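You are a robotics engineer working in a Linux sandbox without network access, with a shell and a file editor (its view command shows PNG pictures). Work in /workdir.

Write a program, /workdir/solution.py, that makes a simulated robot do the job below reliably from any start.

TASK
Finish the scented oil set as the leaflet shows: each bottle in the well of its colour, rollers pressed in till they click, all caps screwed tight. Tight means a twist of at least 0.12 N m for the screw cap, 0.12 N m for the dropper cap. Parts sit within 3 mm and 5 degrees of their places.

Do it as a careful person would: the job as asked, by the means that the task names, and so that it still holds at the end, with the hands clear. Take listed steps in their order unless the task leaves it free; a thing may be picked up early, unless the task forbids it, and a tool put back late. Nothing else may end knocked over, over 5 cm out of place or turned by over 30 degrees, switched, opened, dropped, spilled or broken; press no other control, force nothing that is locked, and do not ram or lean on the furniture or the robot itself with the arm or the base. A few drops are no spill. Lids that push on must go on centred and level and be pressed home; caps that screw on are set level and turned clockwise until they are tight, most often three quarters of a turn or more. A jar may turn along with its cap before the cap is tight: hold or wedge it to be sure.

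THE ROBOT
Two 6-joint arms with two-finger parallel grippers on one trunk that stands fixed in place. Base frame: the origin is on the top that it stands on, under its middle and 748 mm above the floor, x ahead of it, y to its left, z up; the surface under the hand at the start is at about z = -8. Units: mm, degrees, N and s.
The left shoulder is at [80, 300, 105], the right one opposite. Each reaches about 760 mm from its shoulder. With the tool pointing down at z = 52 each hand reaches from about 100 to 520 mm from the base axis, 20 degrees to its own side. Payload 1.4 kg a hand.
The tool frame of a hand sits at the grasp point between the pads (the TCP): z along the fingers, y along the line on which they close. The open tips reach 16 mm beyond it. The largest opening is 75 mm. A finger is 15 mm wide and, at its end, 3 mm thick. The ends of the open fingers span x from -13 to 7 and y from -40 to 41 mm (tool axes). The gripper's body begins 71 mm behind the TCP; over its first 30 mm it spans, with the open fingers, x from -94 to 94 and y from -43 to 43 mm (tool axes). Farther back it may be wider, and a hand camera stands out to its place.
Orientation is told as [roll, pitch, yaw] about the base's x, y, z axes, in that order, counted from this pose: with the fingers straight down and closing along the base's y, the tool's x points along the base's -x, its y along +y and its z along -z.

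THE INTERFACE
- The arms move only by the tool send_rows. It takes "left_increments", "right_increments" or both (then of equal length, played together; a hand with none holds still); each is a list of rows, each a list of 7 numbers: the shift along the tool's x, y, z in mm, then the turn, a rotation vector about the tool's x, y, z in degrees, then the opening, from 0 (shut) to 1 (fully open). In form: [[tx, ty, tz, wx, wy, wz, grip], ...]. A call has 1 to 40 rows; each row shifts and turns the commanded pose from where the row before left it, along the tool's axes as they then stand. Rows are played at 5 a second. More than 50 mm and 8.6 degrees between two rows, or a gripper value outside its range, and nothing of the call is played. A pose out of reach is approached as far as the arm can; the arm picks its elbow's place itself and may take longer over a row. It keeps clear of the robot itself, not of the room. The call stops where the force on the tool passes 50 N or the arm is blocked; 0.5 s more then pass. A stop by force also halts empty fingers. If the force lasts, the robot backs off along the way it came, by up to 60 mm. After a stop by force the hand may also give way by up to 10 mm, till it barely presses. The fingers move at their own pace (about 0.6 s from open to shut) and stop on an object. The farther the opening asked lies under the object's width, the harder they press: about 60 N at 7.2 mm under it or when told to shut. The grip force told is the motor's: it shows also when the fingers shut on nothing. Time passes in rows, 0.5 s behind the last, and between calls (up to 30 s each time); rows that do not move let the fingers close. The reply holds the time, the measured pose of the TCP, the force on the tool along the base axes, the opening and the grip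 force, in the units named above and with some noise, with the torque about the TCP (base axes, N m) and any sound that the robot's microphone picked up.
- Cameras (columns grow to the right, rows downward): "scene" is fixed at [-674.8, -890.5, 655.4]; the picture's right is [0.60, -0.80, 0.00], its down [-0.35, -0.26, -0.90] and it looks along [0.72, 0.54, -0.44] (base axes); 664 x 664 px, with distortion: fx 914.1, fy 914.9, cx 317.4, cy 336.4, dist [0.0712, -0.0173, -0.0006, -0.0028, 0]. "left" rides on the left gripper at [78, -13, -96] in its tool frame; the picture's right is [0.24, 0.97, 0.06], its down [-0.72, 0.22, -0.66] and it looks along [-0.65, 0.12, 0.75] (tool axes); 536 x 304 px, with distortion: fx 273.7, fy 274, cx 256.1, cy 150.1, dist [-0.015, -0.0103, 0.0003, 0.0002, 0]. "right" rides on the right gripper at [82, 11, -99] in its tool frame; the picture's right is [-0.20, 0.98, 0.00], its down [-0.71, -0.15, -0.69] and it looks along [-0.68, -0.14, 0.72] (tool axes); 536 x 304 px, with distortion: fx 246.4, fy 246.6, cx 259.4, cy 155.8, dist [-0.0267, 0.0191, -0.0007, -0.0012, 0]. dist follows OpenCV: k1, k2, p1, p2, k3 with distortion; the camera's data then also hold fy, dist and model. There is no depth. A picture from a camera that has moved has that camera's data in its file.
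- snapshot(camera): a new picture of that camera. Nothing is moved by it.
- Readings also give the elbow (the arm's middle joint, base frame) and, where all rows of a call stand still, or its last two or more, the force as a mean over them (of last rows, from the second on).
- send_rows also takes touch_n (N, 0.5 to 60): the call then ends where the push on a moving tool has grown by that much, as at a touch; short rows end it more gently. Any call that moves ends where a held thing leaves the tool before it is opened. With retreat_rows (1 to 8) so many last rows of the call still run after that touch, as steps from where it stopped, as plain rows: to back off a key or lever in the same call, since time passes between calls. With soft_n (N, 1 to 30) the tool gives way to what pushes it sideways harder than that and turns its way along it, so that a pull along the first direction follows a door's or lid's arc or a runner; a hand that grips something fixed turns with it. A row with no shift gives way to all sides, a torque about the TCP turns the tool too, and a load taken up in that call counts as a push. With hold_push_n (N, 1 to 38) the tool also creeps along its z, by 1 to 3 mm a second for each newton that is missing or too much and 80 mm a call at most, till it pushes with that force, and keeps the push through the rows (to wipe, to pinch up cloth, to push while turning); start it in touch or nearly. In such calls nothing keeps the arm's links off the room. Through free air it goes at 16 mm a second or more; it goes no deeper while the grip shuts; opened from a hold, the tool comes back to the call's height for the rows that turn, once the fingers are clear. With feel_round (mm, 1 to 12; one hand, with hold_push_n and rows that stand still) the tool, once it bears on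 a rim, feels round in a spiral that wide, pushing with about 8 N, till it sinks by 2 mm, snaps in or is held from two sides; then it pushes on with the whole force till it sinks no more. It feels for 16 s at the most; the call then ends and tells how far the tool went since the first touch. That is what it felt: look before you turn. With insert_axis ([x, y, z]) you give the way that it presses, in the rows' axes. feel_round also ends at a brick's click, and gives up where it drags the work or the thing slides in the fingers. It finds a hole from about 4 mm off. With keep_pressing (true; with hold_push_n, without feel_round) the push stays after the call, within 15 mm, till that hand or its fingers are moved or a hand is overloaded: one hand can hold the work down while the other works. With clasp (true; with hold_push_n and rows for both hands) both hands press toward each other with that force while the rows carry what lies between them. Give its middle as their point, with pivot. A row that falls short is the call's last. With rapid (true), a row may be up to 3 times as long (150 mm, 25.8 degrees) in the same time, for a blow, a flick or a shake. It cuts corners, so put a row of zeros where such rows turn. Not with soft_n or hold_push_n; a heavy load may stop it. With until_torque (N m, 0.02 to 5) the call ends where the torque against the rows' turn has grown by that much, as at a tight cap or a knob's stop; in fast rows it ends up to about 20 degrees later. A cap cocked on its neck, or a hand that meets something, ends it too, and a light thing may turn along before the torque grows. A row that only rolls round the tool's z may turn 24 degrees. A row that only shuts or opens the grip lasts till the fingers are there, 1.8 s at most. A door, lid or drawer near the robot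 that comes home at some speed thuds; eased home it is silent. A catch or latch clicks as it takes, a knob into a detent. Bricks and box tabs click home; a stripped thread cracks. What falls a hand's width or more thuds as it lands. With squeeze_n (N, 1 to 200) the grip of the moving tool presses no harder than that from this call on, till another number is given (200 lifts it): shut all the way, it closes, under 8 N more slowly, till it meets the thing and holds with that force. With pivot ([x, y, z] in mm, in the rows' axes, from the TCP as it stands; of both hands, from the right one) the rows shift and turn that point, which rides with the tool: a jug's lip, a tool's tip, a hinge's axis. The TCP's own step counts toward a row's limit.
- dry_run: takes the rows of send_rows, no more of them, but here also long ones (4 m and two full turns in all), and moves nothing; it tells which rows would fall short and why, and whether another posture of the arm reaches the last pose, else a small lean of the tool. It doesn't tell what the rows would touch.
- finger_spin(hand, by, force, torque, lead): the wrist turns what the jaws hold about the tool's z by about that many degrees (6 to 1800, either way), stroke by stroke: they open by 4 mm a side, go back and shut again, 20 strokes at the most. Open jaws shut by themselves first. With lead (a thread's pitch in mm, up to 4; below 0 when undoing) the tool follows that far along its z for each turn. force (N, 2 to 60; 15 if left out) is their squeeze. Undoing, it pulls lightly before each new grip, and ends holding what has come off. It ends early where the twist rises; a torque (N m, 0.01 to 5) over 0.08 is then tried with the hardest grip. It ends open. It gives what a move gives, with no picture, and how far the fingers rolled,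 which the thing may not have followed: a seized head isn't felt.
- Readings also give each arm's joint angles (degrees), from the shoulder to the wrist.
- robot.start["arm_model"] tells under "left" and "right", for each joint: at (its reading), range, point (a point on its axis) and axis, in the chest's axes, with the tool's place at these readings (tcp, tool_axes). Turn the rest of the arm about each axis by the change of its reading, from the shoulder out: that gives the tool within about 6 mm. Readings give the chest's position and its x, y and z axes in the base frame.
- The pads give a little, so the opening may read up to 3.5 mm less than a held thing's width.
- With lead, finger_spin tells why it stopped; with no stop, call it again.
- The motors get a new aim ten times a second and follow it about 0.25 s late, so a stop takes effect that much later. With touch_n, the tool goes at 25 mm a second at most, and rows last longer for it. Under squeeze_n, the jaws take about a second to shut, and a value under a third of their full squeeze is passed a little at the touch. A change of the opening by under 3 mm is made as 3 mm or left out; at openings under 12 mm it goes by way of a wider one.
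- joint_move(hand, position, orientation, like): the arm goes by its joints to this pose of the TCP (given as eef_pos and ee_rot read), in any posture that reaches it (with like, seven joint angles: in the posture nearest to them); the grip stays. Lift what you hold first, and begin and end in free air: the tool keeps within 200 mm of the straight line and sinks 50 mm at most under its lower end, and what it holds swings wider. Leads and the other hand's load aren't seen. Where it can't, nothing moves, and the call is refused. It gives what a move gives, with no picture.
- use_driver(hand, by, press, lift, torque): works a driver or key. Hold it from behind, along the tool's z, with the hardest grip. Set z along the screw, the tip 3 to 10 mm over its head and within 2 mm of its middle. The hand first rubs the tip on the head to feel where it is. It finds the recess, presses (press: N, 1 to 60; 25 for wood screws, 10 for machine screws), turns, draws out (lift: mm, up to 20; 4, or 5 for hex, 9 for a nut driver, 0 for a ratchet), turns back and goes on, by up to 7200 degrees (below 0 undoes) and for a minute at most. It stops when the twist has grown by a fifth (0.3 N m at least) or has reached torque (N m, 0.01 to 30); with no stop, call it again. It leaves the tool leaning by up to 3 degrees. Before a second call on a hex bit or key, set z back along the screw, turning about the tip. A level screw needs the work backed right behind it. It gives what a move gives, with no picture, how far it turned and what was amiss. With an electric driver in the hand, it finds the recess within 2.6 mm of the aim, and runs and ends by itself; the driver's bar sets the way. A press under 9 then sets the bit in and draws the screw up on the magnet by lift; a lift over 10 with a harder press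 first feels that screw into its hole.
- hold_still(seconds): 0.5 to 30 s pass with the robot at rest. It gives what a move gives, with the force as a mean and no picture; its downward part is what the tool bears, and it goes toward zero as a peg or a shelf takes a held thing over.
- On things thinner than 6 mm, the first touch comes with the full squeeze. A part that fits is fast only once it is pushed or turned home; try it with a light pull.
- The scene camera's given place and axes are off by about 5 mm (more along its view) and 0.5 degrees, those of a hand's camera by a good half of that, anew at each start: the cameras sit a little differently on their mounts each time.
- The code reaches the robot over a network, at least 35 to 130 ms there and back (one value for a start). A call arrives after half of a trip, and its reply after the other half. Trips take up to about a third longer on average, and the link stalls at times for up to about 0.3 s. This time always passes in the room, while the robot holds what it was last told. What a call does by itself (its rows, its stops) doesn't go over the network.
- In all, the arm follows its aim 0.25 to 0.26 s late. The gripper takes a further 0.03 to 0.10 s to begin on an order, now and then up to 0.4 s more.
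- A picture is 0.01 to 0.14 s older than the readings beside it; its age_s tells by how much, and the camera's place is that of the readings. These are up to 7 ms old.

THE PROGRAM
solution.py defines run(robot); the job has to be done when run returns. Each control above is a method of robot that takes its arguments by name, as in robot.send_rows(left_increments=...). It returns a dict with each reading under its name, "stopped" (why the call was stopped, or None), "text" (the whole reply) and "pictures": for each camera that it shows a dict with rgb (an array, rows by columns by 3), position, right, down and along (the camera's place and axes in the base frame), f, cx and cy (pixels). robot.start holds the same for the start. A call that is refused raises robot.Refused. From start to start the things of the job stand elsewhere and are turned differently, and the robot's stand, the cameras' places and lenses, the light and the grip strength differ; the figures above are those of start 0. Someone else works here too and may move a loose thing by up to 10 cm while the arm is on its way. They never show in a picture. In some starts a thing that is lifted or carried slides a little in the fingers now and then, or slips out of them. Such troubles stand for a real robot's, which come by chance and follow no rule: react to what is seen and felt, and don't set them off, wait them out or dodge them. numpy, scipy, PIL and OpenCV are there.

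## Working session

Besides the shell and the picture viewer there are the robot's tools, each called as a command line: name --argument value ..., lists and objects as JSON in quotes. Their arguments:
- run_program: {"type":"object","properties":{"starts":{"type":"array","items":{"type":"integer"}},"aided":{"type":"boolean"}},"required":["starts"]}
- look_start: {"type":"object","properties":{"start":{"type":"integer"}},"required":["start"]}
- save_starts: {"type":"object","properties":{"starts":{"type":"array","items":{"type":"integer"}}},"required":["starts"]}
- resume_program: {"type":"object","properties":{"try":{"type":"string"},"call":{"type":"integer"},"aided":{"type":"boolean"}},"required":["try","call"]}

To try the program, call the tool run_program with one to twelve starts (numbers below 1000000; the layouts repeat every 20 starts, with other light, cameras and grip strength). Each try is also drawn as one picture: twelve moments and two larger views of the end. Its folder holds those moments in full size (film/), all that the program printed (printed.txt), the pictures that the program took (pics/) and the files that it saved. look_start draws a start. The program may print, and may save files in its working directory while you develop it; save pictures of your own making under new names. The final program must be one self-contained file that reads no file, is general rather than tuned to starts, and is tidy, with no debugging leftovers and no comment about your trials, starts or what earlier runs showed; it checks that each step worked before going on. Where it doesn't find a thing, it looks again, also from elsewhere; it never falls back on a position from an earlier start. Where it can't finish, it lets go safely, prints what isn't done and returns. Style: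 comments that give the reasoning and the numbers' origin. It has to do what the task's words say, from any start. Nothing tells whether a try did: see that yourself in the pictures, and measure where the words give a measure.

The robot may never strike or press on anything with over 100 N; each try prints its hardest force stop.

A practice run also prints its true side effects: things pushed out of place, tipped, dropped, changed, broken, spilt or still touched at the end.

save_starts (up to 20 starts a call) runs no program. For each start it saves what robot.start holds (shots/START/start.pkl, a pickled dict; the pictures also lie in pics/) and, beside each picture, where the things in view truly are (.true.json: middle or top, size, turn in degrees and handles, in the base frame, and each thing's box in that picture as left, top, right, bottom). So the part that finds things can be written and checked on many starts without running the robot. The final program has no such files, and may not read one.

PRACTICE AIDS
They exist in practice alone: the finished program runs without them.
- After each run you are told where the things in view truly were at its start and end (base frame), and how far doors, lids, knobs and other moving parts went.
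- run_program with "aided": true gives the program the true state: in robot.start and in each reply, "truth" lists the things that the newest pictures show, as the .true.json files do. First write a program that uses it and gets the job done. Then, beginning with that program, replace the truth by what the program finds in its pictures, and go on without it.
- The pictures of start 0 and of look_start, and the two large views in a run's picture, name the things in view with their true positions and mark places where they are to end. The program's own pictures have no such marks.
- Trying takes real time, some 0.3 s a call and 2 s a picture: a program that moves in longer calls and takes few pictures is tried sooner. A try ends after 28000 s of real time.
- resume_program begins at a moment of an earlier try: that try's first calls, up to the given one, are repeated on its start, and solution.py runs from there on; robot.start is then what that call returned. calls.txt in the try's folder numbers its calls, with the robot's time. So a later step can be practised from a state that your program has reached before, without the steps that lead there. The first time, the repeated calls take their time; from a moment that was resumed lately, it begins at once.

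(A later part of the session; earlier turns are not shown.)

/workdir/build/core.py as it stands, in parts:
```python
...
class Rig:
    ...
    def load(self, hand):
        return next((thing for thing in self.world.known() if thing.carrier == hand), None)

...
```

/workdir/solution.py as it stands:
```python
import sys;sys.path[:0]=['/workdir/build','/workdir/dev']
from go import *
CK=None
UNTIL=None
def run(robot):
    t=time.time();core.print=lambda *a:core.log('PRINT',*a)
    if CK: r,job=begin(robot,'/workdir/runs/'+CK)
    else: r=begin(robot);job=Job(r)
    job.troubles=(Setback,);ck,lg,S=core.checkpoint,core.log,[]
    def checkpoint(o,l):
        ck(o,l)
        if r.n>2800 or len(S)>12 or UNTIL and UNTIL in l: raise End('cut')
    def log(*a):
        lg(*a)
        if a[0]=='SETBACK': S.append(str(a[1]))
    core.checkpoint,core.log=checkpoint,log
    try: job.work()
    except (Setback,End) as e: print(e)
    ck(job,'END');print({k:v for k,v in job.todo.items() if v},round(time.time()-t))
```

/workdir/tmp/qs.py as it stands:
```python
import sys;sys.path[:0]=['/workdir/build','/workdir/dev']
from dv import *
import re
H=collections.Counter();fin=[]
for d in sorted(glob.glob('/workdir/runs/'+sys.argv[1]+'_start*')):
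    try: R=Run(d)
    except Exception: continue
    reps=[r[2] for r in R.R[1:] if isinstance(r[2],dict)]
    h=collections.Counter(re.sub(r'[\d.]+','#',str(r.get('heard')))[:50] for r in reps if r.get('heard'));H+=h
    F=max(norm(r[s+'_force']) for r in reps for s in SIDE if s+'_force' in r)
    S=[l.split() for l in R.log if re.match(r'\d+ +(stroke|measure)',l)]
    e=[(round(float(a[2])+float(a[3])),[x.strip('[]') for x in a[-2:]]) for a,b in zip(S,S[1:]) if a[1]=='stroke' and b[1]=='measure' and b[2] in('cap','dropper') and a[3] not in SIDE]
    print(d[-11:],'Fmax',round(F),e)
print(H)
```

```bash
cd /workdir; dev/sb 047 | cut -c1-300; python3 tmp/qs.py '047' | sed "s/[][',]//g" | cut -c1-120; dev/final && cp solution.py tmp/solution_048.py && diff -r src tmp/src_047 && echo same
```

```text
047_start241 350:!left stopped: stopped in 543:rol>ros r73 m8 h2.1 1109:cap>ros l-63 m9 taps1 h1.6 h-6.9
047_start242 434:rol>min r-68 m11 h1.9 769:cap>ros r-73 m10 h1.3 h-5.8
047_start245 474:!right stopped: right hand 498:!right stopped: right hand
047_start246 285:!out of right arm's reach 342:!marigold has slid in fingers h0.5 586:!roller isn't where 1388:cap>ros l-73 m10 h1.7 h-5.2
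047_start251 721:cap>min r68 m8 taps13 h-0.9 h-5.7
047_start252 808:!roller doesn't go in 901:!roller doesn't go in taps22 h-0.6
047_start254 265:!rose has slid in fingers h-0.2 840:cap>min r52 m10 taps13 h-1.4 h-4.7
047_start258 473:!right stopped: right hand 608:!right stopped: right hand
047_start259 478:!roller doesn't go in taps22 h0.2
047_start266 1203:!out of right arm's reach
047_start272
047_start286
47_start241 Fmax 24 (1330 15 41) (1340 15 43) (1324 25 45) (1338 6 44)
47_start242 Fmax 20 (1272 3 51) (1268 28 48) (1268 23 50) (1258 23 47)
47_start245 Fmax 23 (1132 27 22) (1128 3 30) (1130 19 30) (1128 1 39)
47_start246 Fmax 11 (1308 24 33) (1292 25 31) (1300 17 31) (1300 23 32)
47_start251 Fmax 28 (968 26 38) (968 26 32) (974 23 31) (968 27 32)
47_start252 Fmax 13 (1240 25 35) (1226 15 34) (1232 23 28) (1230 26 36)
47_start254 Fmax 28 (1020 29 52) (1020 27 43) (1032 6 42) (1020 12 32)
47_start258 Fmax 29 (1208 21 39) (1200 2 34) (1202 29 22) (1200 19 36)
47_start259 Fmax 23 (1160 21 39) (1162 17 31) (1164 20 56) (1160 13 36)
47_start266 Fmax 27 (1308 21 31) (1296 6 30) (1308 24 30) (1300 22 31)
47_start272 Fmax 26 (1226 11 35) (1230 25 42) (1250 12 38) (1224 3 38)
47_start286 Fmax 27 (1298 23 50) (1290 3 37) (1298 17 37) (1298 26 37)
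Counter({snap: 36})
2881 lines, longest 116
same
```

run_program --starts '[500,501,502,503,504,505,506,507,508,509]'

```text
start 500: the program ran to its end; ended at 2548 s after 1575 calls; force stops 0; side effects: none; picture: runs/048_start500/film.png
truly, at the start (base frame, mm): lavender oil bottle middle [445.0, -69.0, 25.0], turned -160.0 degrees; rose oil bottle middle [180.0, -6.0, 25.0], turned -168.0 degrees; mint oil bottle middle [222.0, 9.0, 25.0], turned -88.0 degrees; marigold oil bottle middle [388.0, 117.0, 27.0], turned -35.0 degrees; roller insert middle [193.0, -249.0, -1.0], turned 6.0 degrees; screw cap middle [123.0, -543.0, 3.0], turned 76.0 degrees; roller insert middle [416.0, -208.0, -1.0], turned -83.0 degrees; screw cap middle [310.0, -224.0, 3.0], turned -91.0 degrees; roller insert middle [221.0, -379.0, -1.0], turned -42.0 degrees; screw cap middle [203.0, -532.0, 3.0], turned -143.0 degrees; dropper cap middle [335.0, -338.0, 4.0], turned -168.0 degrees; leaflet middle [561.0, -281.0, 133.0], turned -109.0 degrees; camomile jar middle [712.0, 309.0, 67.0], turned -70.0 degrees; mint jar middle [559.0, -597.0, 67.0], turned -170.0 degrees
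truly, at the end (base frame, mm): mint oil bottle middle [269.0, -137.0, 31.0], turned -106.0 degrees; marigold oil bottle middle [254.0, -194.0, 33.0], turned -106.0 degrees; screw cap middle [283.0, -81.0, 67.0], turned -159.0 degrees; screw cap middle [269.0, -137.0, 67.0], turned -133.0 degrees; dropper cap middle [254.0, -194.0, 55.0], turned -153.0 degrees; leaflet middle [561.0, -281.0, 133.0], turned -109.0 degrees; lavender jar middle [429.0, -728.0, 62.0], turned -135.0 degrees; mint jar middle [559.0, -597.0, 67.0], turned -170.0 degrees
The set is finished.

start 501: the program ran to its end; ended at 2456 s after 1508 calls; force stops 0; side effects: none; picture: runs/048_start501/film.png
truly, at the start (base frame, mm): lavender oil bottle middle [395.0, 20.0, 26.0], turned -30.0 degrees; rose oil bottle middle [107.0, 36.0, 26.0], turned -64.0 degrees; mint oil bottle middle [203.0, 186.0, 26.0], turned 46.0 degrees; marigold oil bottle middle [219.0, 346.0, 28.0], turned 151.0 degrees; roller insert middle [298.0, -158.0, -1.0], turned 56.0 degrees; screw cap middle [25.0, -171.0, 3.0], turned -101.0 degrees; roller insert middle [153.0, 35.0, -1.0], turned 47.0 degrees; screw cap middle [270.0, -230.0, 3.0], turned -120.0 degrees; roller insert middle [390.0, -277.0, 0.0], turned 41.0 degrees; screw cap middle [403.0, -79.0, 3.0], turned 57.0 degrees; dropper cap middle [204.0, -115.0, 4.0], turned -150.0 degrees; mint jar middle [650.0, -415.0, 62.0], turned -107.0 degrees; leaflet middle [581.0, -50.0, 133.0], turned -98.0 degrees; camomile jar middle [681.0, 474.0, 62.0], turned -30.0 degrees; lavender jar middle [676.0, -553.0, 54.0], turned -94.0 degrees
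truly, at the end (base frame, mm): lavender oil bottle middle [319.0, 105.0, 32.0], turned -5.0 degrees; rose oil bottle middle [316.0, 44.0, 32.0], turned -5.0 degrees; mint oil bottle middle [313.0, -17.0, 32.0], turned 175.0 degrees; marigold oil bottle middle [311.0, -78.0, 34.0], turned 85.0 degrees; screw cap middle [313.0, -17.0, 71.0], turned -108.0 degrees; screw cap middle [316.0, 44.0, 71.0], turned -13.0 degrees; screw cap middle [319.0, 105.0, 71.0], turned -31.0 degrees; dropper cap middle [311.0, -78.0, 57.0], turned -82.0 degrees
The set is finished.

start 502: the program ran to its end; ended at 2366 s after 1417 calls; force stops 0; side effects: none; picture: runs/048_start502/film.png
truly, at the start (base frame, mm): lavender oil bottle middle [334.0, 563.0, 26.0], turned -44.0 degrees; rose oil bottle middle [277.0, 344.0, 26.0], turned 138.0 degrees; mint oil bottle middle [286.0, 281.0, 26.0], turned -166.0 degrees; marigold oil bottle middle [415.0, 230.0, 28.0], turned -53.0 degrees; roller insert middle [121.0, -115.0, -1.0], turned -95.0 degrees; screw cap middle [282.0, 207.0, 3.0], turned 170.0 degrees; roller insert middle [456.0, 177.0, -1.0], turned 8.0 degrees; screw cap middle [137.0, 27.0, 3.0], turned -146.0 degrees; roller insert middle [214.0, 231.0, -1.0], turned 175.0 degrees; screw cap middle [432.0, -232.0, 3.0], turned -9.0 degrees; dropper cap middle [426.0, -69.0, 6.0], turned 25.0 degrees; lavender jar middle [594.0, -385.0, 58.0], turned -111.0 degrees; mint jar middle [665.0, -238.0, 65.0], turned -88.0 degrees; leaflet middle [687.0, 166.0, 136.0], turned -98.0 degrees
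truly, at the end (base frame, mm): lavender oil bottle middle [366.0, 293.0, 32.0], turned -9.0 degrees; rose oil bottle middle [360.0, 234.0, 32.0], turned 171.0 degrees; mint oil bottle middle [354.0, 174.0, 32.0], turned 171.0 degrees; marigold oil bottle middle [348.0, 115.0, 34.0], turned -8.0 degrees; screw cap middle [360.0, 234.0, 69.0], turned -30.0 degrees; screw cap middle [354.0, 174.0, 69.0], turned 56.0 degrees; screw cap middle [366.0, 293.0, 69.0], turned 20.0 degrees; dropper cap middle [348.0, 115.0, 56.0], turned -28.0 degrees; lavender jar middle [594.0, -385.0, 58.0], turned -111.0 degrees
The set is finished.

start 503: the program ran to its end; ended at 2166 s after 1371 calls; force stops 0; side effects: none; picture: runs/048_start503/film.png
truly, at the start (base frame, mm): lavender oil bottle middle [404.0, 75.0, 30.0], turned -34.0 degrees; rose oil bottle middle [507.0, 371.0, 30.0], turned -45.0 degrees; mint oil bottle middle [284.0, 151.0, 30.0], turned -83.0 degrees; marigold oil bottle middle [195.0, 109.0, 32.0], turned -91.0 degrees; roller insert middle [431.0, -180.0, 4.0], turned 157.0 degrees; screw cap middle [422.0, -70.0, 8.0], turned -55.0 degrees; roller insert middle [513.0, 9.0, 4.0], turned 23.0 degrees; screw cap middle [233.0, -187.0, 8.0], turned -13.0 degrees; roller insert middle [252.0, 108.0, 4.0], turned -117.0 degrees; screw cap middle [231.0, 46.0, 8.0], turned 73.0 degrees; dropper cap middle [337.0, -124.0, 9.0], turned 139.0 degrees; mint jar middle [686.0, -288.0, 68.0], turned -154.0 degrees; lavender jar middle [642.0, -456.0, 60.0], turned -39.0 degrees; leaflet middle [649.0, 26.0, 128.0], turned -89.0 degrees
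truly, at the end (base frame, mm): lavender oil bottle middle [345.0, 211.0, 36.0], turned -3.0 degrees; rose oil bottle middle [342.0, 154.0, 36.0], turned -6.0 degrees; mint oil bottle middle [340.0, 95.0, 36.0], turned -93.0 degrees; marigold oil bottle middle [337.0, 37.0, 38.0], turned -95.0 degrees; screw cap middle [340.0, 95.0, 72.0], turned 87.0 degrees; screw cap middle [345.0, 211.0, 72.0], turned 85.0 degrees; screw cap middle [342.0, 154.0, 72.0], turned -27.0 degrees; dropper cap middle [337.0, 37.0, 59.0], turned 75.0 degrees; lavender jar middle [642.0, -456.0, 60.0], turned -39.0 degrees
The set is finished.

start 504: the program ran to its end; ended at 2518 s after 1530 calls; force stops 0; side effects: none; picture: runs/048_start504/film.png
truly, at the start (base frame, mm): lavender oil bottle middle [437.0, 23.0, 31.0], turned 21.0 degrees; rose oil bottle middle [342.0, 124.0, 31.0], turned 13.0 degrees; mint oil bottle middle [158.0, -18.0, 31.0], turned -41.0 degrees; marigold oil bottle middle [252.0, 286.0, 33.0], turned -78.0 degrees; roller insert middle [239.0, -41.0, 4.0], turned 31.0 degrees; screw cap middle [401.0, -280.0, 8.0], turned 154.0 degrees; roller insert middle [348.0, -115.0, 4.0], turned -98.0 degrees; screw cap middle [344.0, -206.0, 8.0], turned -59.0 degrees; roller insert middle [424.0, -212.0, 4.0], turned -165.0 degrees; screw cap middle [433.0, -144.0, 8.0], turned 144.0 degrees; dropper cap middle [401.0, -470.0, 9.0], turned -157.0 degrees; leaflet middle [598.0, -114.0, 119.0], turned -103.0 degrees; mint jar middle [630.0, -487.0, 72.0], turned -48.0 degrees; camomile jar middle [693.0, 372.0, 72.0], turned -21.0 degrees; lavender jar middle [574.0, -637.0, 63.0], turned -45.0 degrees
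truly, at the end (base frame, mm): lavender oil bottle middle [302.0, 35.0, 37.0], turned 85.0 degrees; rose oil bottle middle [300.0, -26.0, 37.0], turned 88.0 degrees; mint oil bottle middle [298.0, -87.0, 37.0], turned -94.0 degrees; marigold oil bottle middle [295.0, -148.0, 39.0], turned -94.0 degrees; screw cap middle [300.0, -26.0, 75.0], turned -55.0 degrees; screw cap middle [298.0, -87.0, 75.0], turned -3.0 degrees; screw cap middle [302.0, 35.0, 75.0], turned -116.0 degrees; dropper cap middle [295.0, -148.0, 62.0], turned -35.0 degrees; lavender jar middle [574.0, -637.0, 63.0], turned -45.0 degrees; mint jar middle [630.0, -487.0, 72.0], turned -48.0 degrees
Setback: the marigold has slid in the fingers
Setback: the roller isn't where it was
The set is finished.

start 505: the program ran to its end; ended at 2252 s after 1392 calls; force stops 0; side effects: none; picture: runs/048_start505/film.png
truly, at the start (base frame, mm): lavender oil bottle middle [82.0, 125.0, 29.0], turned 166.0 degrees; rose oil bottle middle [167.0, 189.0, 29.0], turned -163.0 degrees; mint oil bottle middle [166.0, 32.0, 29.0], turned -67.0 degrees; marigold oil bottle middle [299.0, 151.0, 31.0], turned 115.0 degrees; roller insert middle [92.0, -447.0, 2.0], turned -30.0 degrees; screw cap middle [204.0, -377.0, 6.0], turned -100.0 degrees; roller insert middle [138.0, -87.0, 2.0], turned -105.0 degrees; screw cap middle [372.0, -311.0, 6.0], turned -54.0 degrees; camomile jar middle [568.0, 393.0, 71.0], turned -110.0 degrees; leaflet middle [554.0, -126.0, 127.0], turned -99.0 degrees; lavender jar middle [544.0, -624.0, 60.0], turned -46.0 degrees
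truly, at the end (base frame, mm): lavender oil bottle middle [240.0, 8.0, 35.0], turned 179.0 degrees; rose oil bottle middle [238.0, -53.0, 35.0], turned -4.0 degrees; mint oil bottle middle [236.0, -115.0, 35.0], turned -91.0 degrees; marigold oil bottle middle [235.0, -176.0, 37.0], turned 86.0 degrees; screw cap middle [236.0, -115.0, 73.0], turned 94.0 degrees; screw cap middle [240.0, 8.0, 73.0], turned -161.0 degrees; screw cap middle [238.0, -53.0, 73.0], turned 93.0 degrees; dropper cap middle [235.0, -176.0, 60.0], turned -147.0 degrees; camomile jar middle [568.0, 393.0, 71.0], turned -110.0 degrees; lavender jar middle [544.0, -624.0, 60.0], turned -46.0 degrees; mint jar middle [606.0, -473.0, 71.0], turned -70.0 degrees
The set is finished.

start 506: the program ran to its end; ended at 3054 s after 1831 calls; force stops 0; side effects: none; picture: runs/048_start506/film.png
truly, at the start (base frame, mm): lavender oil bottle middle [232.0, 99.0, 27.0], turned 80.0 degrees; rose oil bottle middle [109.0, -16.0, 27.0], turned 26.0 degrees; mint oil bottle middle [101.0, 120.0, 27.0], turned -153.0 degrees; marigold oil bottle middle [356.0, -22.0, 29.0], turned -154.0 degrees; roller insert middle [282.0, -108.0, 10.0], turned 52.0 degrees; screw cap middle [186.0, -136.0, 5.0], turned -70.0 degrees; roller insert middle [230.0, -399.0, 0.0], turned -70.0 degrees; screw cap middle [229.0, -317.0, 5.0], turned -154.0 degrees; screw cap middle [335.0, -137.0, 5.0], turned -34.0 degrees; dropper cap middle [220.0, -185.0, 6.0], turned -99.0 degrees; leaflet middle [547.0, -174.0, 133.0], turned -89.0 degrees; camomile jar middle [656.0, 333.0, 70.0], turned -38.0 degrees; mint jar middle [618.0, -542.0, 70.0], turned -126.0 degrees
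truly, at the end (base frame, mm): lavender oil bottle middle [292.0, -43.0, 33.0], turned 82.0 degrees; rose oil bottle middle [287.0, -104.0, 33.0], turned 172.0 degrees; mint oil bottle middle [282.0, -164.0, 33.0], turned 172.0 degrees; marigold oil bottle middle [276.0, -225.0, 35.0], turned 173.0 degrees; screw cap middle [292.0, -43.0, 71.0], turned 20.0 degrees; screw cap middle [282.0, -164.0, 71.0], turned -61.0 degrees; screw cap middle [287.0, -104.0, 71.0], turned -43.0 degrees; dropper cap middle [276.0, -225.0, 58.0], turned 27.0 degrees; leaflet middle [547.0, -174.0, 133.0], turned -89.0 degrees; mint jar middle [618.0, -542.0, 70.0], turned -126.0 degrees
Setback: the rose has slid in the fingers
Setback: out of the right arm's reach
The set is finished.

start 507: the program ran to its end; ended at 2639 s after 1602 calls; force stops 0; side effects: none; picture: runs/048_start507/film.png
truly, at the start (base frame, mm): lavender oil bottle middle [201.0, 226.0, 24.0], turned 56.0 degrees; rose oil bottle middle [234.0, 368.0, 24.0], turned 57.0 degrees; mint oil bottle middle [372.0, 203.0, 24.0], turned -36.0 degrees; marigold oil bottle middle [77.0, 425.0, 25.0], turned -99.0 degrees; screw cap middle [153.0, 161.0, 2.0], turned -25.0 degrees; roller insert middle [226.0, -253.0, -1.0], turned 71.0 degrees; screw cap middle [258.0, -5.0, 2.0], turned 46.0 degrees; screw cap middle [471.0, -238.0, 2.0], turned -82.0 degrees; dropper cap middle [132.0, 90.0, 3.0], turned -158.0 degrees; leaflet middle [623.0, 119.0, 131.0], turned -78.0 degrees; lavender jar middle [673.0, -317.0, 53.0], turned -35.0 degrees; mint jar middle [754.0, -205.0, 68.0], turned -59.0 degrees; camomile jar middle [550.0, 680.0, 68.0], turned -52.0 degrees
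truly, at the end (base frame, mm): lavender oil bottle middle [277.0, 241.0, 29.0], turned -172.0 degrees; rose oil bottle middle [287.0, 186.0, 29.0], turned 98.0 degrees; mint oil bottle middle [297.0, 130.0, 29.0], turned 9.0 degrees; marigold oil bottle middle [307.0, 74.0, 31.0], turned -82.0 degrees; screw cap middle [277.0, 241.0, 64.0], turned -100.0 degrees; screw cap middle [287.0, 186.0, 64.0], turned 159.0 degrees; screw cap middle [297.0, 130.0, 64.0], turned 38.0 degrees; dropper cap middle [307.0, 74.0, 52.0], turned -60.0 degrees
Setback: the roller has slid in the fingers
Setback: the roller has slid in the fingers
The set is finished.

start 508: the program ran to its end; ended at 2252 s after 1401 calls; force stops 0; side effects: none; picture: runs/048_start508/film.png
truly, at the start (base frame, mm): lavender oil bottle middle [345.0, 114.0, 31.0], turned 124.0 degrees; rose oil bottle middle [223.0, 205.0, 31.0], turned 55.0 degrees; mint oil bottle middle [219.0, -15.0, 31.0], turned -128.0 degrees; marigold oil bottle middle [340.0, 265.0, 33.0], turned 150.0 degrees; roller insert middle [354.0, 182.0, 6.0], turned -43.0 degrees; screw cap middle [518.0, -331.0, 10.0], turned 15.0 degrees; roller insert middle [388.0, -46.0, 6.0], turned -54.0 degrees; screw cap middle [431.0, -168.0, 10.0], turned 136.0 degrees; roller insert middle [401.0, -82.0, 6.0], turned -62.0 degrees; screw cap middle [479.0, -286.0, 10.0], turned -109.0 degrees; dropper cap middle [233.0, -318.0, 11.0], turned 120.0 degrees; leaflet middle [582.0, 49.0, 140.0], turned -80.0 degrees; camomile jar middle [525.0, 570.0, 73.0], turned -6.0 degrees; mint jar middle [716.0, -278.0, 73.0], turned -98.0 degrees; lavender jar middle [711.0, -460.0, 69.0], turned -13.0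 degrees
truly, at the end (base frame, mm): lavender oil bottle middle [272.0, 97.0, 37.0], turned -170.0 degrees; rose oil bottle middle [284.0, 42.0, 37.0], turned 100.0 degrees; mint oil bottle middle [296.0, -13.0, 37.0], turned -168.0 degrees; marigold oil bottle middle [308.0, -68.0, 39.0], turned 100.0 degrees; screw cap middle [272.0, 97.0, 72.0], turned 175.0 degrees; screw cap middle [284.0, 42.0, 72.0], turned -176.0 degrees; screw cap middle [296.0, -13.0, 72.0], turned -164.0 degrees; dropper cap middle [308.0, -68.0, 60.0], turned -125.0 degrees
The set is finished.

start 509: the program ran to its end; ended at 2198 s after 1361 calls; force stops 0; side effects: none; picture: runs/048_start509/film.png
truly, at the start (base frame, mm): lavender oil bottle middle [489.0, 178.0, 35.0], turned -43.0 degrees; rose oil bottle middle [351.0, 298.0, 35.0], turned -166.0 degrees; mint oil bottle middle [474.0, 133.0, 35.0], turned 86.0 degrees; marigold oil bottle middle [621.0, 331.0, 38.0], turned -131.0 degrees; roller insert middle [358.0, -88.0, 8.0], turned -31.0 degrees; screw cap middle [397.0, 3.0, 12.0], turned -20.0 degrees; roller insert middle [182.0, 20.0, 8.0], turned -58.0 degrees; screw cap middle [255.0, 101.0, 12.0], turned -123.0 degrees; roller insert middle [400.0, 82.0, 8.0], turned -58.0 degrees; screw cap middle [123.0, -75.0, 12.0], turned -4.0 degrees; dropper cap middle [387.0, -293.0, 13.0], turned -128.0 degrees; mint jar middle [604.0, -403.0, 76.0], turned -153.0 degrees; lavender jar middle [620.0, -561.0, 67.0], turned -138.0 degrees; leaflet middle [655.0, -22.0, 141.0], turned -95.0 degrees
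truly, at the end (base frame, mm): lavender oil bottle middle [370.0, 152.0, 42.0], turned -10.0 degrees; rose oil bottle middle [359.0, 89.0, 42.0], turned 168.0 degrees; mint oil bottle middle [348.0, 27.0, 42.0], turned 77.0 degrees; marigold oil bottle middle [337.0, -35.0, 44.0], turned -102.0 degrees; screw cap middle [348.0, 27.0, 81.0], turned 67.0 degrees; screw cap middle [370.0, 152.0, 81.0], turned -67.0 degrees; screw cap middle [359.0, 89.0, 81.0], turned -28.0 degrees; dropper cap middle [337.0, -35.0, 67.0], turned 68.0 degrees; mint jar middle [604.0, -403.0, 76.0], turned -153.0 degrees; lavender jar middle [620.0, -561.0, 67.0], turned -138.0 degrees
The set is finished.
```

```bash
cd /workdir && ls && cmp solution.py tmp/solution_048.py && echo same && cat dev/ends | head -40 && ls runs | tail -15
```

```text
build
build.sh
cache
dev
pics
runs
shots
solution.py
src
start0
tmp
same
#!/usr/bin/env python3
"""ends RUN [k]: last hand pictures"""
import sys,glob,cv2,numpy as np,re
ims=[];k=int((sys.argv+['1'])[2])
for d in sorted(glob.glob('/workdir/runs/'+sys.argv[1]+'_start*')):
    f=sorted(glob.glob(d+'/pics/*.png')+glob.glob(d+'/pics/*.jpg'),key=lambda f:int(re.findall(r'\d+',f.split('/')[-1])[0]))[-k]
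    im=cv2.imread(f);cv2.putText(im,d[-3:]+' '+f.split('/')[-1],(4,16),0,.5,(0,255,255));ims.append(cv2.resize(im,(536,304)))
ims+=[0*ims[0]]*(-len(ims)%3)
cv2.imwrite('/workdir/tmp/a.png',np.vstack([np.hstack(ims[i:i+3]) for i in range(0,len(ims),3)]))
047_start258
047_start259
047_start266
047_start272
047_start286
048_start500
048_start501
048_start502
048_start503
048_start504
048_start505
048_start506
048_start507
048_start508
048_start509
```

```bash
cd /workdir && dev/ends 048 && ls runs/048_start500 runs/048_start500/film && cat runs/048_start500/printed.txt | head -40 && ls runs/048_start500/pics | grep png | wc -l && ls runs/048_start500/pics | grep scene
```

```text
runs/048_start500:
calls.txt
film
film.png
pics
printed.txt
solution.py

runs/048_start500/film:
00_0s.png
01_48s.png
02_127s.png
03_227s.png
04_363s.png
05_566s.png
06_871s.png
07_1072s.png
08_1326s.png
09_1634s.png
10_2119s.png
11_2548s.png
The set is finished.
327
000_scene.json
000_scene.png
```

View /workdir/tmp/a.png

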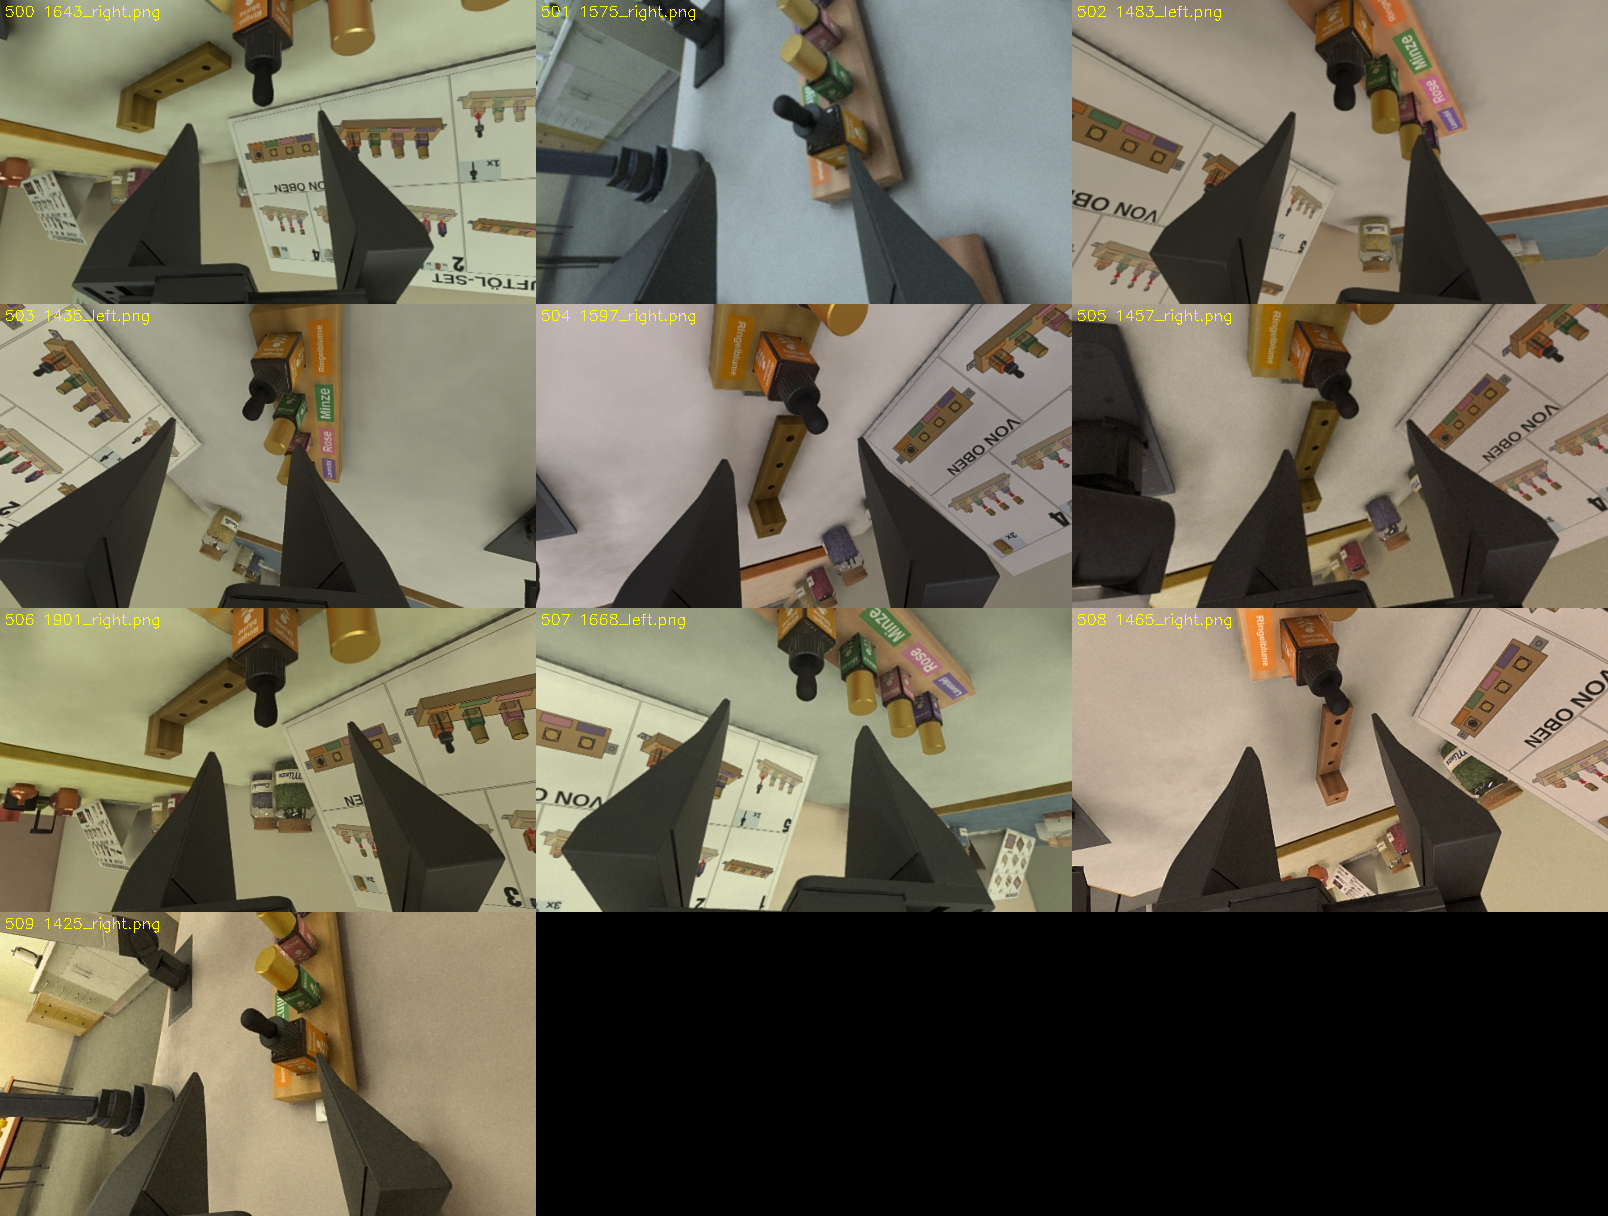

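```bash
cd /workdir && python3 -c "
import cv2,numpy as np
a=cv2.imread('runs/048_start500/film/00_0s.png');b=cv2.imread('runs/048_start500/film/11_2548s.png')
print(a.shape)
d=cv2.absdiff(a,b)*3
im=np.hstack([a,b,cv2.convertScaleAbs(cv2.absdiff(a,b),alpha=4)])
s=min(1,1900/im.shape[1])
cv2.imwrite('tmp/a.png',cv2.resize(im,None,fx=s,fy=s,interpolation=cv2.INTER_AREA))
"; ls shots | tr '\n' ' ' | head -c 800
```

```text
(400, 640, 3)
0 1 10 11 12 13 14 15 16 17 18 19 2 20 21 22 23 24 25 26 27 28 29 3 30 31 32 33 34 35 36 37 38 39 4 5 6 7 8 9 
```

View /workdir/tmp/a.png

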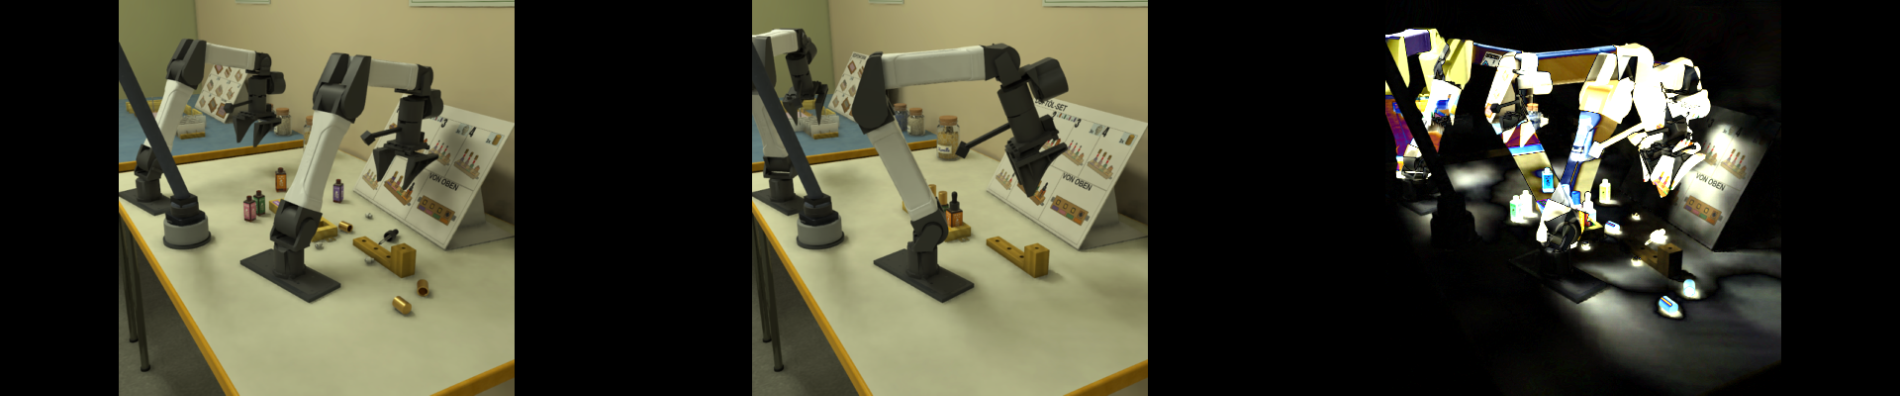

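```bash
cd /workdir && python3 - <<'E'
import json,glob,numpy as np
J=np.array([429,-728])
best=[]
for f in glob.glob('runs/048_start500/pics/*_right.json'):
    d=json.load(open(f))
    p=d.get('position') or d.get('camera',{}).get('position')
    if p is None: print(d.keys());break
    best.append((np.hypot(*(np.array(p[:2])-J)),np.round(p).tolist(),f.split('/')[-1]))
for b in sorted(best)[:5]:print(b)
def things(n):
    o={}
    for f in glob.glob(f'shots/{n}/**/*.true.json',recursive=True):
        t=json.load(open(f))
        if isinstance(t,dict): t=t.get('things',t)
        for x in t:
            if 'jar' in x.get('name',''): o[x['name']]=x.get('middle') or x.get('top')
    return o
for n in (0,2,3,4,6):
    print(n,things(n));print(n+20,things(n+20))
E
head -5 runs/048_start500/calls.txt | cut -c1-300
```

```text
(np.float64(53.38164478545035), [376.0, -732.0, 282.0], '220_right.json')
(np.float64(56.15069011152044), [373.0, -735.0, 278.0], '288_right.json')
(np.float64(96.60046583738611), [371.0, -651.0, 276.0], '227_right.json')
(np.float64(116.14904218287813), [453.0, -614.0, 314.0], '229_right.json')
(np.float64(116.24340841527321), [451.0, -614.0, 318.0], '294_right.json')
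0 {'camomile jar': None, 'mint jar': None}
20 {'camomile jar': None, 'mint jar': None}
2 {'lavender jar': None, 'mint jar': None}
22 {'lavender jar': None, 'mint jar': None}
3 {'mint jar': None, 'lavender jar': None}
23 {'mint jar': None, 'lavender jar': None, 'camomile jar': None}
4 {'mint jar': None, 'camomile jar': None, 'lavender jar': None}
24 {'mint jar': None, 'camomile jar': None, 'lavender jar': None}
6 {'camomile jar': None, 'mint jar': None}
26 {'camomile jar': None, 'mint jar': None}
1 1.1 s joint_move
2 2.2 s joint_move
3 3.0 s send_rows
4 3.0 s snapshot
5 4.1 s send_rows
```

```bash
cd /workdir && python3 - <<'E'
import json,glob,numpy as np
def things(n):
    o={}
    for f in glob.glob(f'shots/{n}/**/*.true.json',recursive=True):
        t=json.load(open(f))
        if isinstance(t,dict): t=t.get('things',t)
        for x in t:
            if 'jar' in x.get('name',''): o[x['name']]={k:v for k,v in x.items() if k not in('name','box')}
    return o
for n in (0,2,4):
    print(n,things(n));print(n+20,things(n+20))
E
sed -n 210,235p runs/048_start500/calls.txt | cut -c1-120; sed -n 280,296p runs/048_start500/calls.txt | cut -c1-120; ls runs/048_start500/pics | grep -E '^(2[0-9][0-9])_.*png' | tr '\n' ' '
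```

```text
0 {'camomile jar': {'centre': [712.0, 309.0, 67.0], 'size': [84.0, 84.0, 150.0], 'yaw': -70.0, 'tilt': 0, 'foot_top_z': [-8.0, 142.0]}, 'mint jar': {'centre': [559.0, -597.0, 67.0], 'size': [84.0, 84.0, 150.0], 'yaw': -170.0, 'tilt': 0, 'foot_top_z': [-8.0, 142.0]}}
20 {'camomile jar': {'centre': [712.0, 309.0, 67.0], 'size': [84.0, 84.0, 150.0], 'yaw': -70.0, 'tilt': 0, 'foot_top_z': [-8.0, 142.0]}, 'mint jar': {'centre': [559.0, -597.0, 67.0], 'size': [84.0, 84.0, 150.0], 'yaw': -170.0, 'tilt': 0, 'foot_top_z': [-8.0, 142.0]}}
2 {'lavender jar': {'centre': [594.0, -385.0, 58.0], 'size': [83.0, 83.0, 133.0], 'yaw': -111.0, 'tilt': 0, 'foot_top_z': [-8.0, 125.0]}, 'mint jar': {'centre': [665.0, -238.0, 65.0], 'size': [97.0, 97.0, 146.0], 'yaw': -88.0, 'tilt': 0, 'foot_top_z': [-8.0, 138.0]}}
22 {'lavender jar': {'centre': [594.0, -385.0, 58.0], 'size': [83.0, 83.0, 133.0], 'yaw': -111.0, 'tilt': 0, 'foot_top_z': [-8.0, 125.0]}, 'mint jar': {'centre': [665.0, -238.0, 65.0], 'size': [97.0, 97.0, 146.0], 'yaw': -88.0, 'tilt': 0, 'foot_top_z': [-8.0, 138.0]}}
4 {'mint jar': {'centre': [630.0, -487.0, 72.0], 'size': [85.0, 85.0, 152.0], 'yaw': -48.0, 'tilt': 0, 'foot_top_z': [-4.0, 148.0]}, 'camomile jar': {'centre': [693.0, 372.0, 72.0], 'size': [85.0, 85.0, 152.0], 'yaw': -21.0, 'tilt': 0, 'foot_top_z': [-4.0, 148.0]}, 'lavender jar': {'centre': [574.0, -637.0, 63.0], 'size': [80.0, 80.0, 134.0], 'yaw': -45.0, 'tilt': 0, 'foot_top_z': [-4.0, 130.0]}}
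24 {'mint jar': {'centre': [630.0, -487.0, 72.0], 'size': [85.0, 85.0, 152.0], 'yaw': -48.0, 'tilt': 0, 'foot_top_z': [-4.0, 148.0]}, 'camomile jar': {'centre': [693.0, 372.0, 72.0], 'size': [85.0, 85.0, 152.0], 'yaw': -21.0, 'tilt': 0, 'foot_top_z': [-4.0, 148.0]}, 'lavender jar': {'centre': [574.0, -637.0, 63.0], 'size': [80.0, 80.0, 134.0], 'yaw': -45.0, 'tilt': 0, 'foot_top_z': [-4.0, 130.0]}}
210 381.5 s snapshot
211 383.4 s send_rows
212 383.4 s snapshot
213 385.1 s send_rows
214 385.2 s snapshot
215 388.9 s send_rows
216 388.9 s snapshot
217 391.6 s send_rows
218 391.6 s snapshot
219 393.3 s send_rows
220 393.4 s snapshot
221 397.0 s send_rows
222 397.1 s snapshot
223 399.6 s send_rows
224 399.6 s snapshot
225 401.8 s send_rows
226 401.8 s snapshot
227 404.5 s send_rows
228 404.5 s snapshot
229 407.2 s send_rows
230 407.2 s snapshot
231 411.9 s send_rows
232 412.0 s snapshot
233 414.6 s send_rows
234 414.7 s snapshot
235 422.4 s send_rows
280 537.1 s send_rows
281 537.2 s snapshot
282 538.1 s send_rows
283 538.9 s send_rows
284 541.1 s send_rows
285 541.2 s snapshot
286 542.0 s send_rows
287 542.8 s send_rows
288 543.6 s send_rows
289 544.4 s send_rows
290 545.7 s send_rows
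291 548.5 s send_rows
292 551.0 s send_rows
293 552.4 s send_rows
294 556.8 s send_rows
295 556.9 s snapshot
296 557.0 s snapshot
200_right.png 202_right.png 205_right.png 207_right.png 209_right.png 211_right.png 214_right.png 216_right.png 218_right.png 220_right.png 223_right.png 225_right.png 227_right.png 229_right.png 231_right.png 234_right.png 236_right.png 238_right.png 240_right.png 242_right.png 244_right.png 247_right.png 249_right.png 251_right.png 253_right.png 255_right.png 257_right.png 259_right.png 261_right.png 264_right.png 266_right.png 268_right.png 270_right.png 272_right.png 277_left.png 279_left.png 281_left.png 286_right.png 288_right.png 290_right.png 292_right.png 294_right.png 297_right.png 299_right.png 
```

```bash
cd /workdir && python3 - <<'E'
import json,glob,numpy as np,re
J=np.array([423,-712,60.]);J2=np.array([429,-728,60.])
fs=sorted(glob.glob('runs/048_start500/pics/*_right.json'),key=lambda f:int(re.findall(r'\d+',f.split('/')[-1])[0]))
d=json.load(open(fs[0]));print({k:v for k,v in d.items()})
for f in fs:
    d=json.load(open(f))
    p=np.array(d['position']);R=np.array([d['right'],d['down'],d['along']])
    q=R@(J-p)
    if q[2]>0:
        u=d['f']*q[0]/q[2]+d['cx'];v=d['f']*q[1]/q[2]+d['cy']
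        vis=0<u<536 and 0<v<304
    else: vis=False
    dist=np.hypot(*(p-J)[:2])
    if dist<330: print(f.split('/')[-1],np.round(p),round(dist),(round(u),round(v)) if vis else '')
E
```

```text
{'position': [316.0, -279.8, 220.7], 'right': [0.1341, 0.9909, -0.0109], 'down': [0.7239, -0.0905, 0.6839], 'along': [0.6767, -0.0997, -0.7294], 'f': 264.7, 'cx': 261.9, 'cy': 158.0, 'fy': 264.9, 'dist': [-0.0289, 0.0018, 0.0004, -0.0015, 0], 'model': 'radial', 'age_s': 0.105}
065_right.json [ 215. -507.  394.] 292 
067_right.json [ 289. -417.  399.] 324 (491, 149)
085_right.json [ 205. -486.  390.] 314 (148, 47)
189_right.json [ 216. -563.  124.] 255 
191_right.json [ 298. -517.  123.] 231 
195_right.json [ 163. -629.  130.] 273 
198_right.json [ 380. -428.  131.] 288 
218_right.json [ 335. -396.  148.] 328 
220_right.json [ 376. -732.  282.] 51 (413, 24)
223_right.json [ 453. -526.  266.] 188 (155, 181)
225_right.json [ 402. -584.  270.] 130 (243, 213)
227_right.json [ 371. -651.  276.] 80 (251, 201)
229_right.json [ 453. -614.  314.] 102 (221, 219)
231_right.json [ 409. -532.  176.] 180 
234_right.json [ 428. -486.  170.] 226 
236_right.json [ 374. -584.  217.] 137 (370, 290)
238_right.json [ 424. -535.  247.] 177 (302, 295)
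240_right.json [ 333. -519.  176.] 212 (237, 298)
261_right.json [ 322. -450.  239.] 281 
286_right.json [ 448. -526.  274.] 188 (218, 212)
288_right.json [ 373. -735.  278.] 55 (411, 30)
290_right.json [ 325. -651.  225.] 116 
292_right.json [ 401. -587.  268.] 127 (246, 212)
294_right.json [ 451. -614.  318.] 102 (217, 214)
299_right.json [ 408. -530.  174.] 183 
301_right.json [ 428. -486.  171.] 226 
303_right.json [ 376. -585.  218.] 135 (364, 290)
305_right.json [ 424. -536.  247.] 176 (302, 297)
307_right.json [ 335. -517.  175.] 214 (238, 299)
1098_right.json [ 310. -473.   99.] 264 
1100_right.json [ 312. -474.   75.] 263 
1104_right.json [ 312. -472.   50.] 264 
```

```bash
cd /workdir && python3 - <<'E'
import json,glob,numpy as np,re,cv2
ims=[]
for n in ['067','085','220','223','225','227','229','286','288','292','294','303']:
    f=f'runs/048_start500/pics/{n}_right'
    d=json.load(open(f+'.json'));im=cv2.imread(f+'.png')
    p=np.array(d['position']);R=np.array([d['right'],d['down'],d['along']])
    for J,c in (([423,-712],(0,255,0)),([429,-728],(0,0,255))):
        pts=[]
        for a in np.linspace(0,6.283,30):
            q=R@(np.array([J[0]+40*np.cos(a),J[1]+40*np.sin(a),-8])-p)
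            pts.append([d['f']*q[0]/q[2]+d['cx'],d['f']*q[1]/q[2]+d['cy']])
        cv2.polylines(im,[np.int32(pts)],0,c,1)
    cv2.putText(im,n,(4,16),0,.5,(0,255,255));ims.append(im)
cv2.imwrite('tmp/a.png',np.vstack([np.hstack(ims[i:i+3]) for i in range(0,len(ims),3)]))
E
```

```text
(no output)
```

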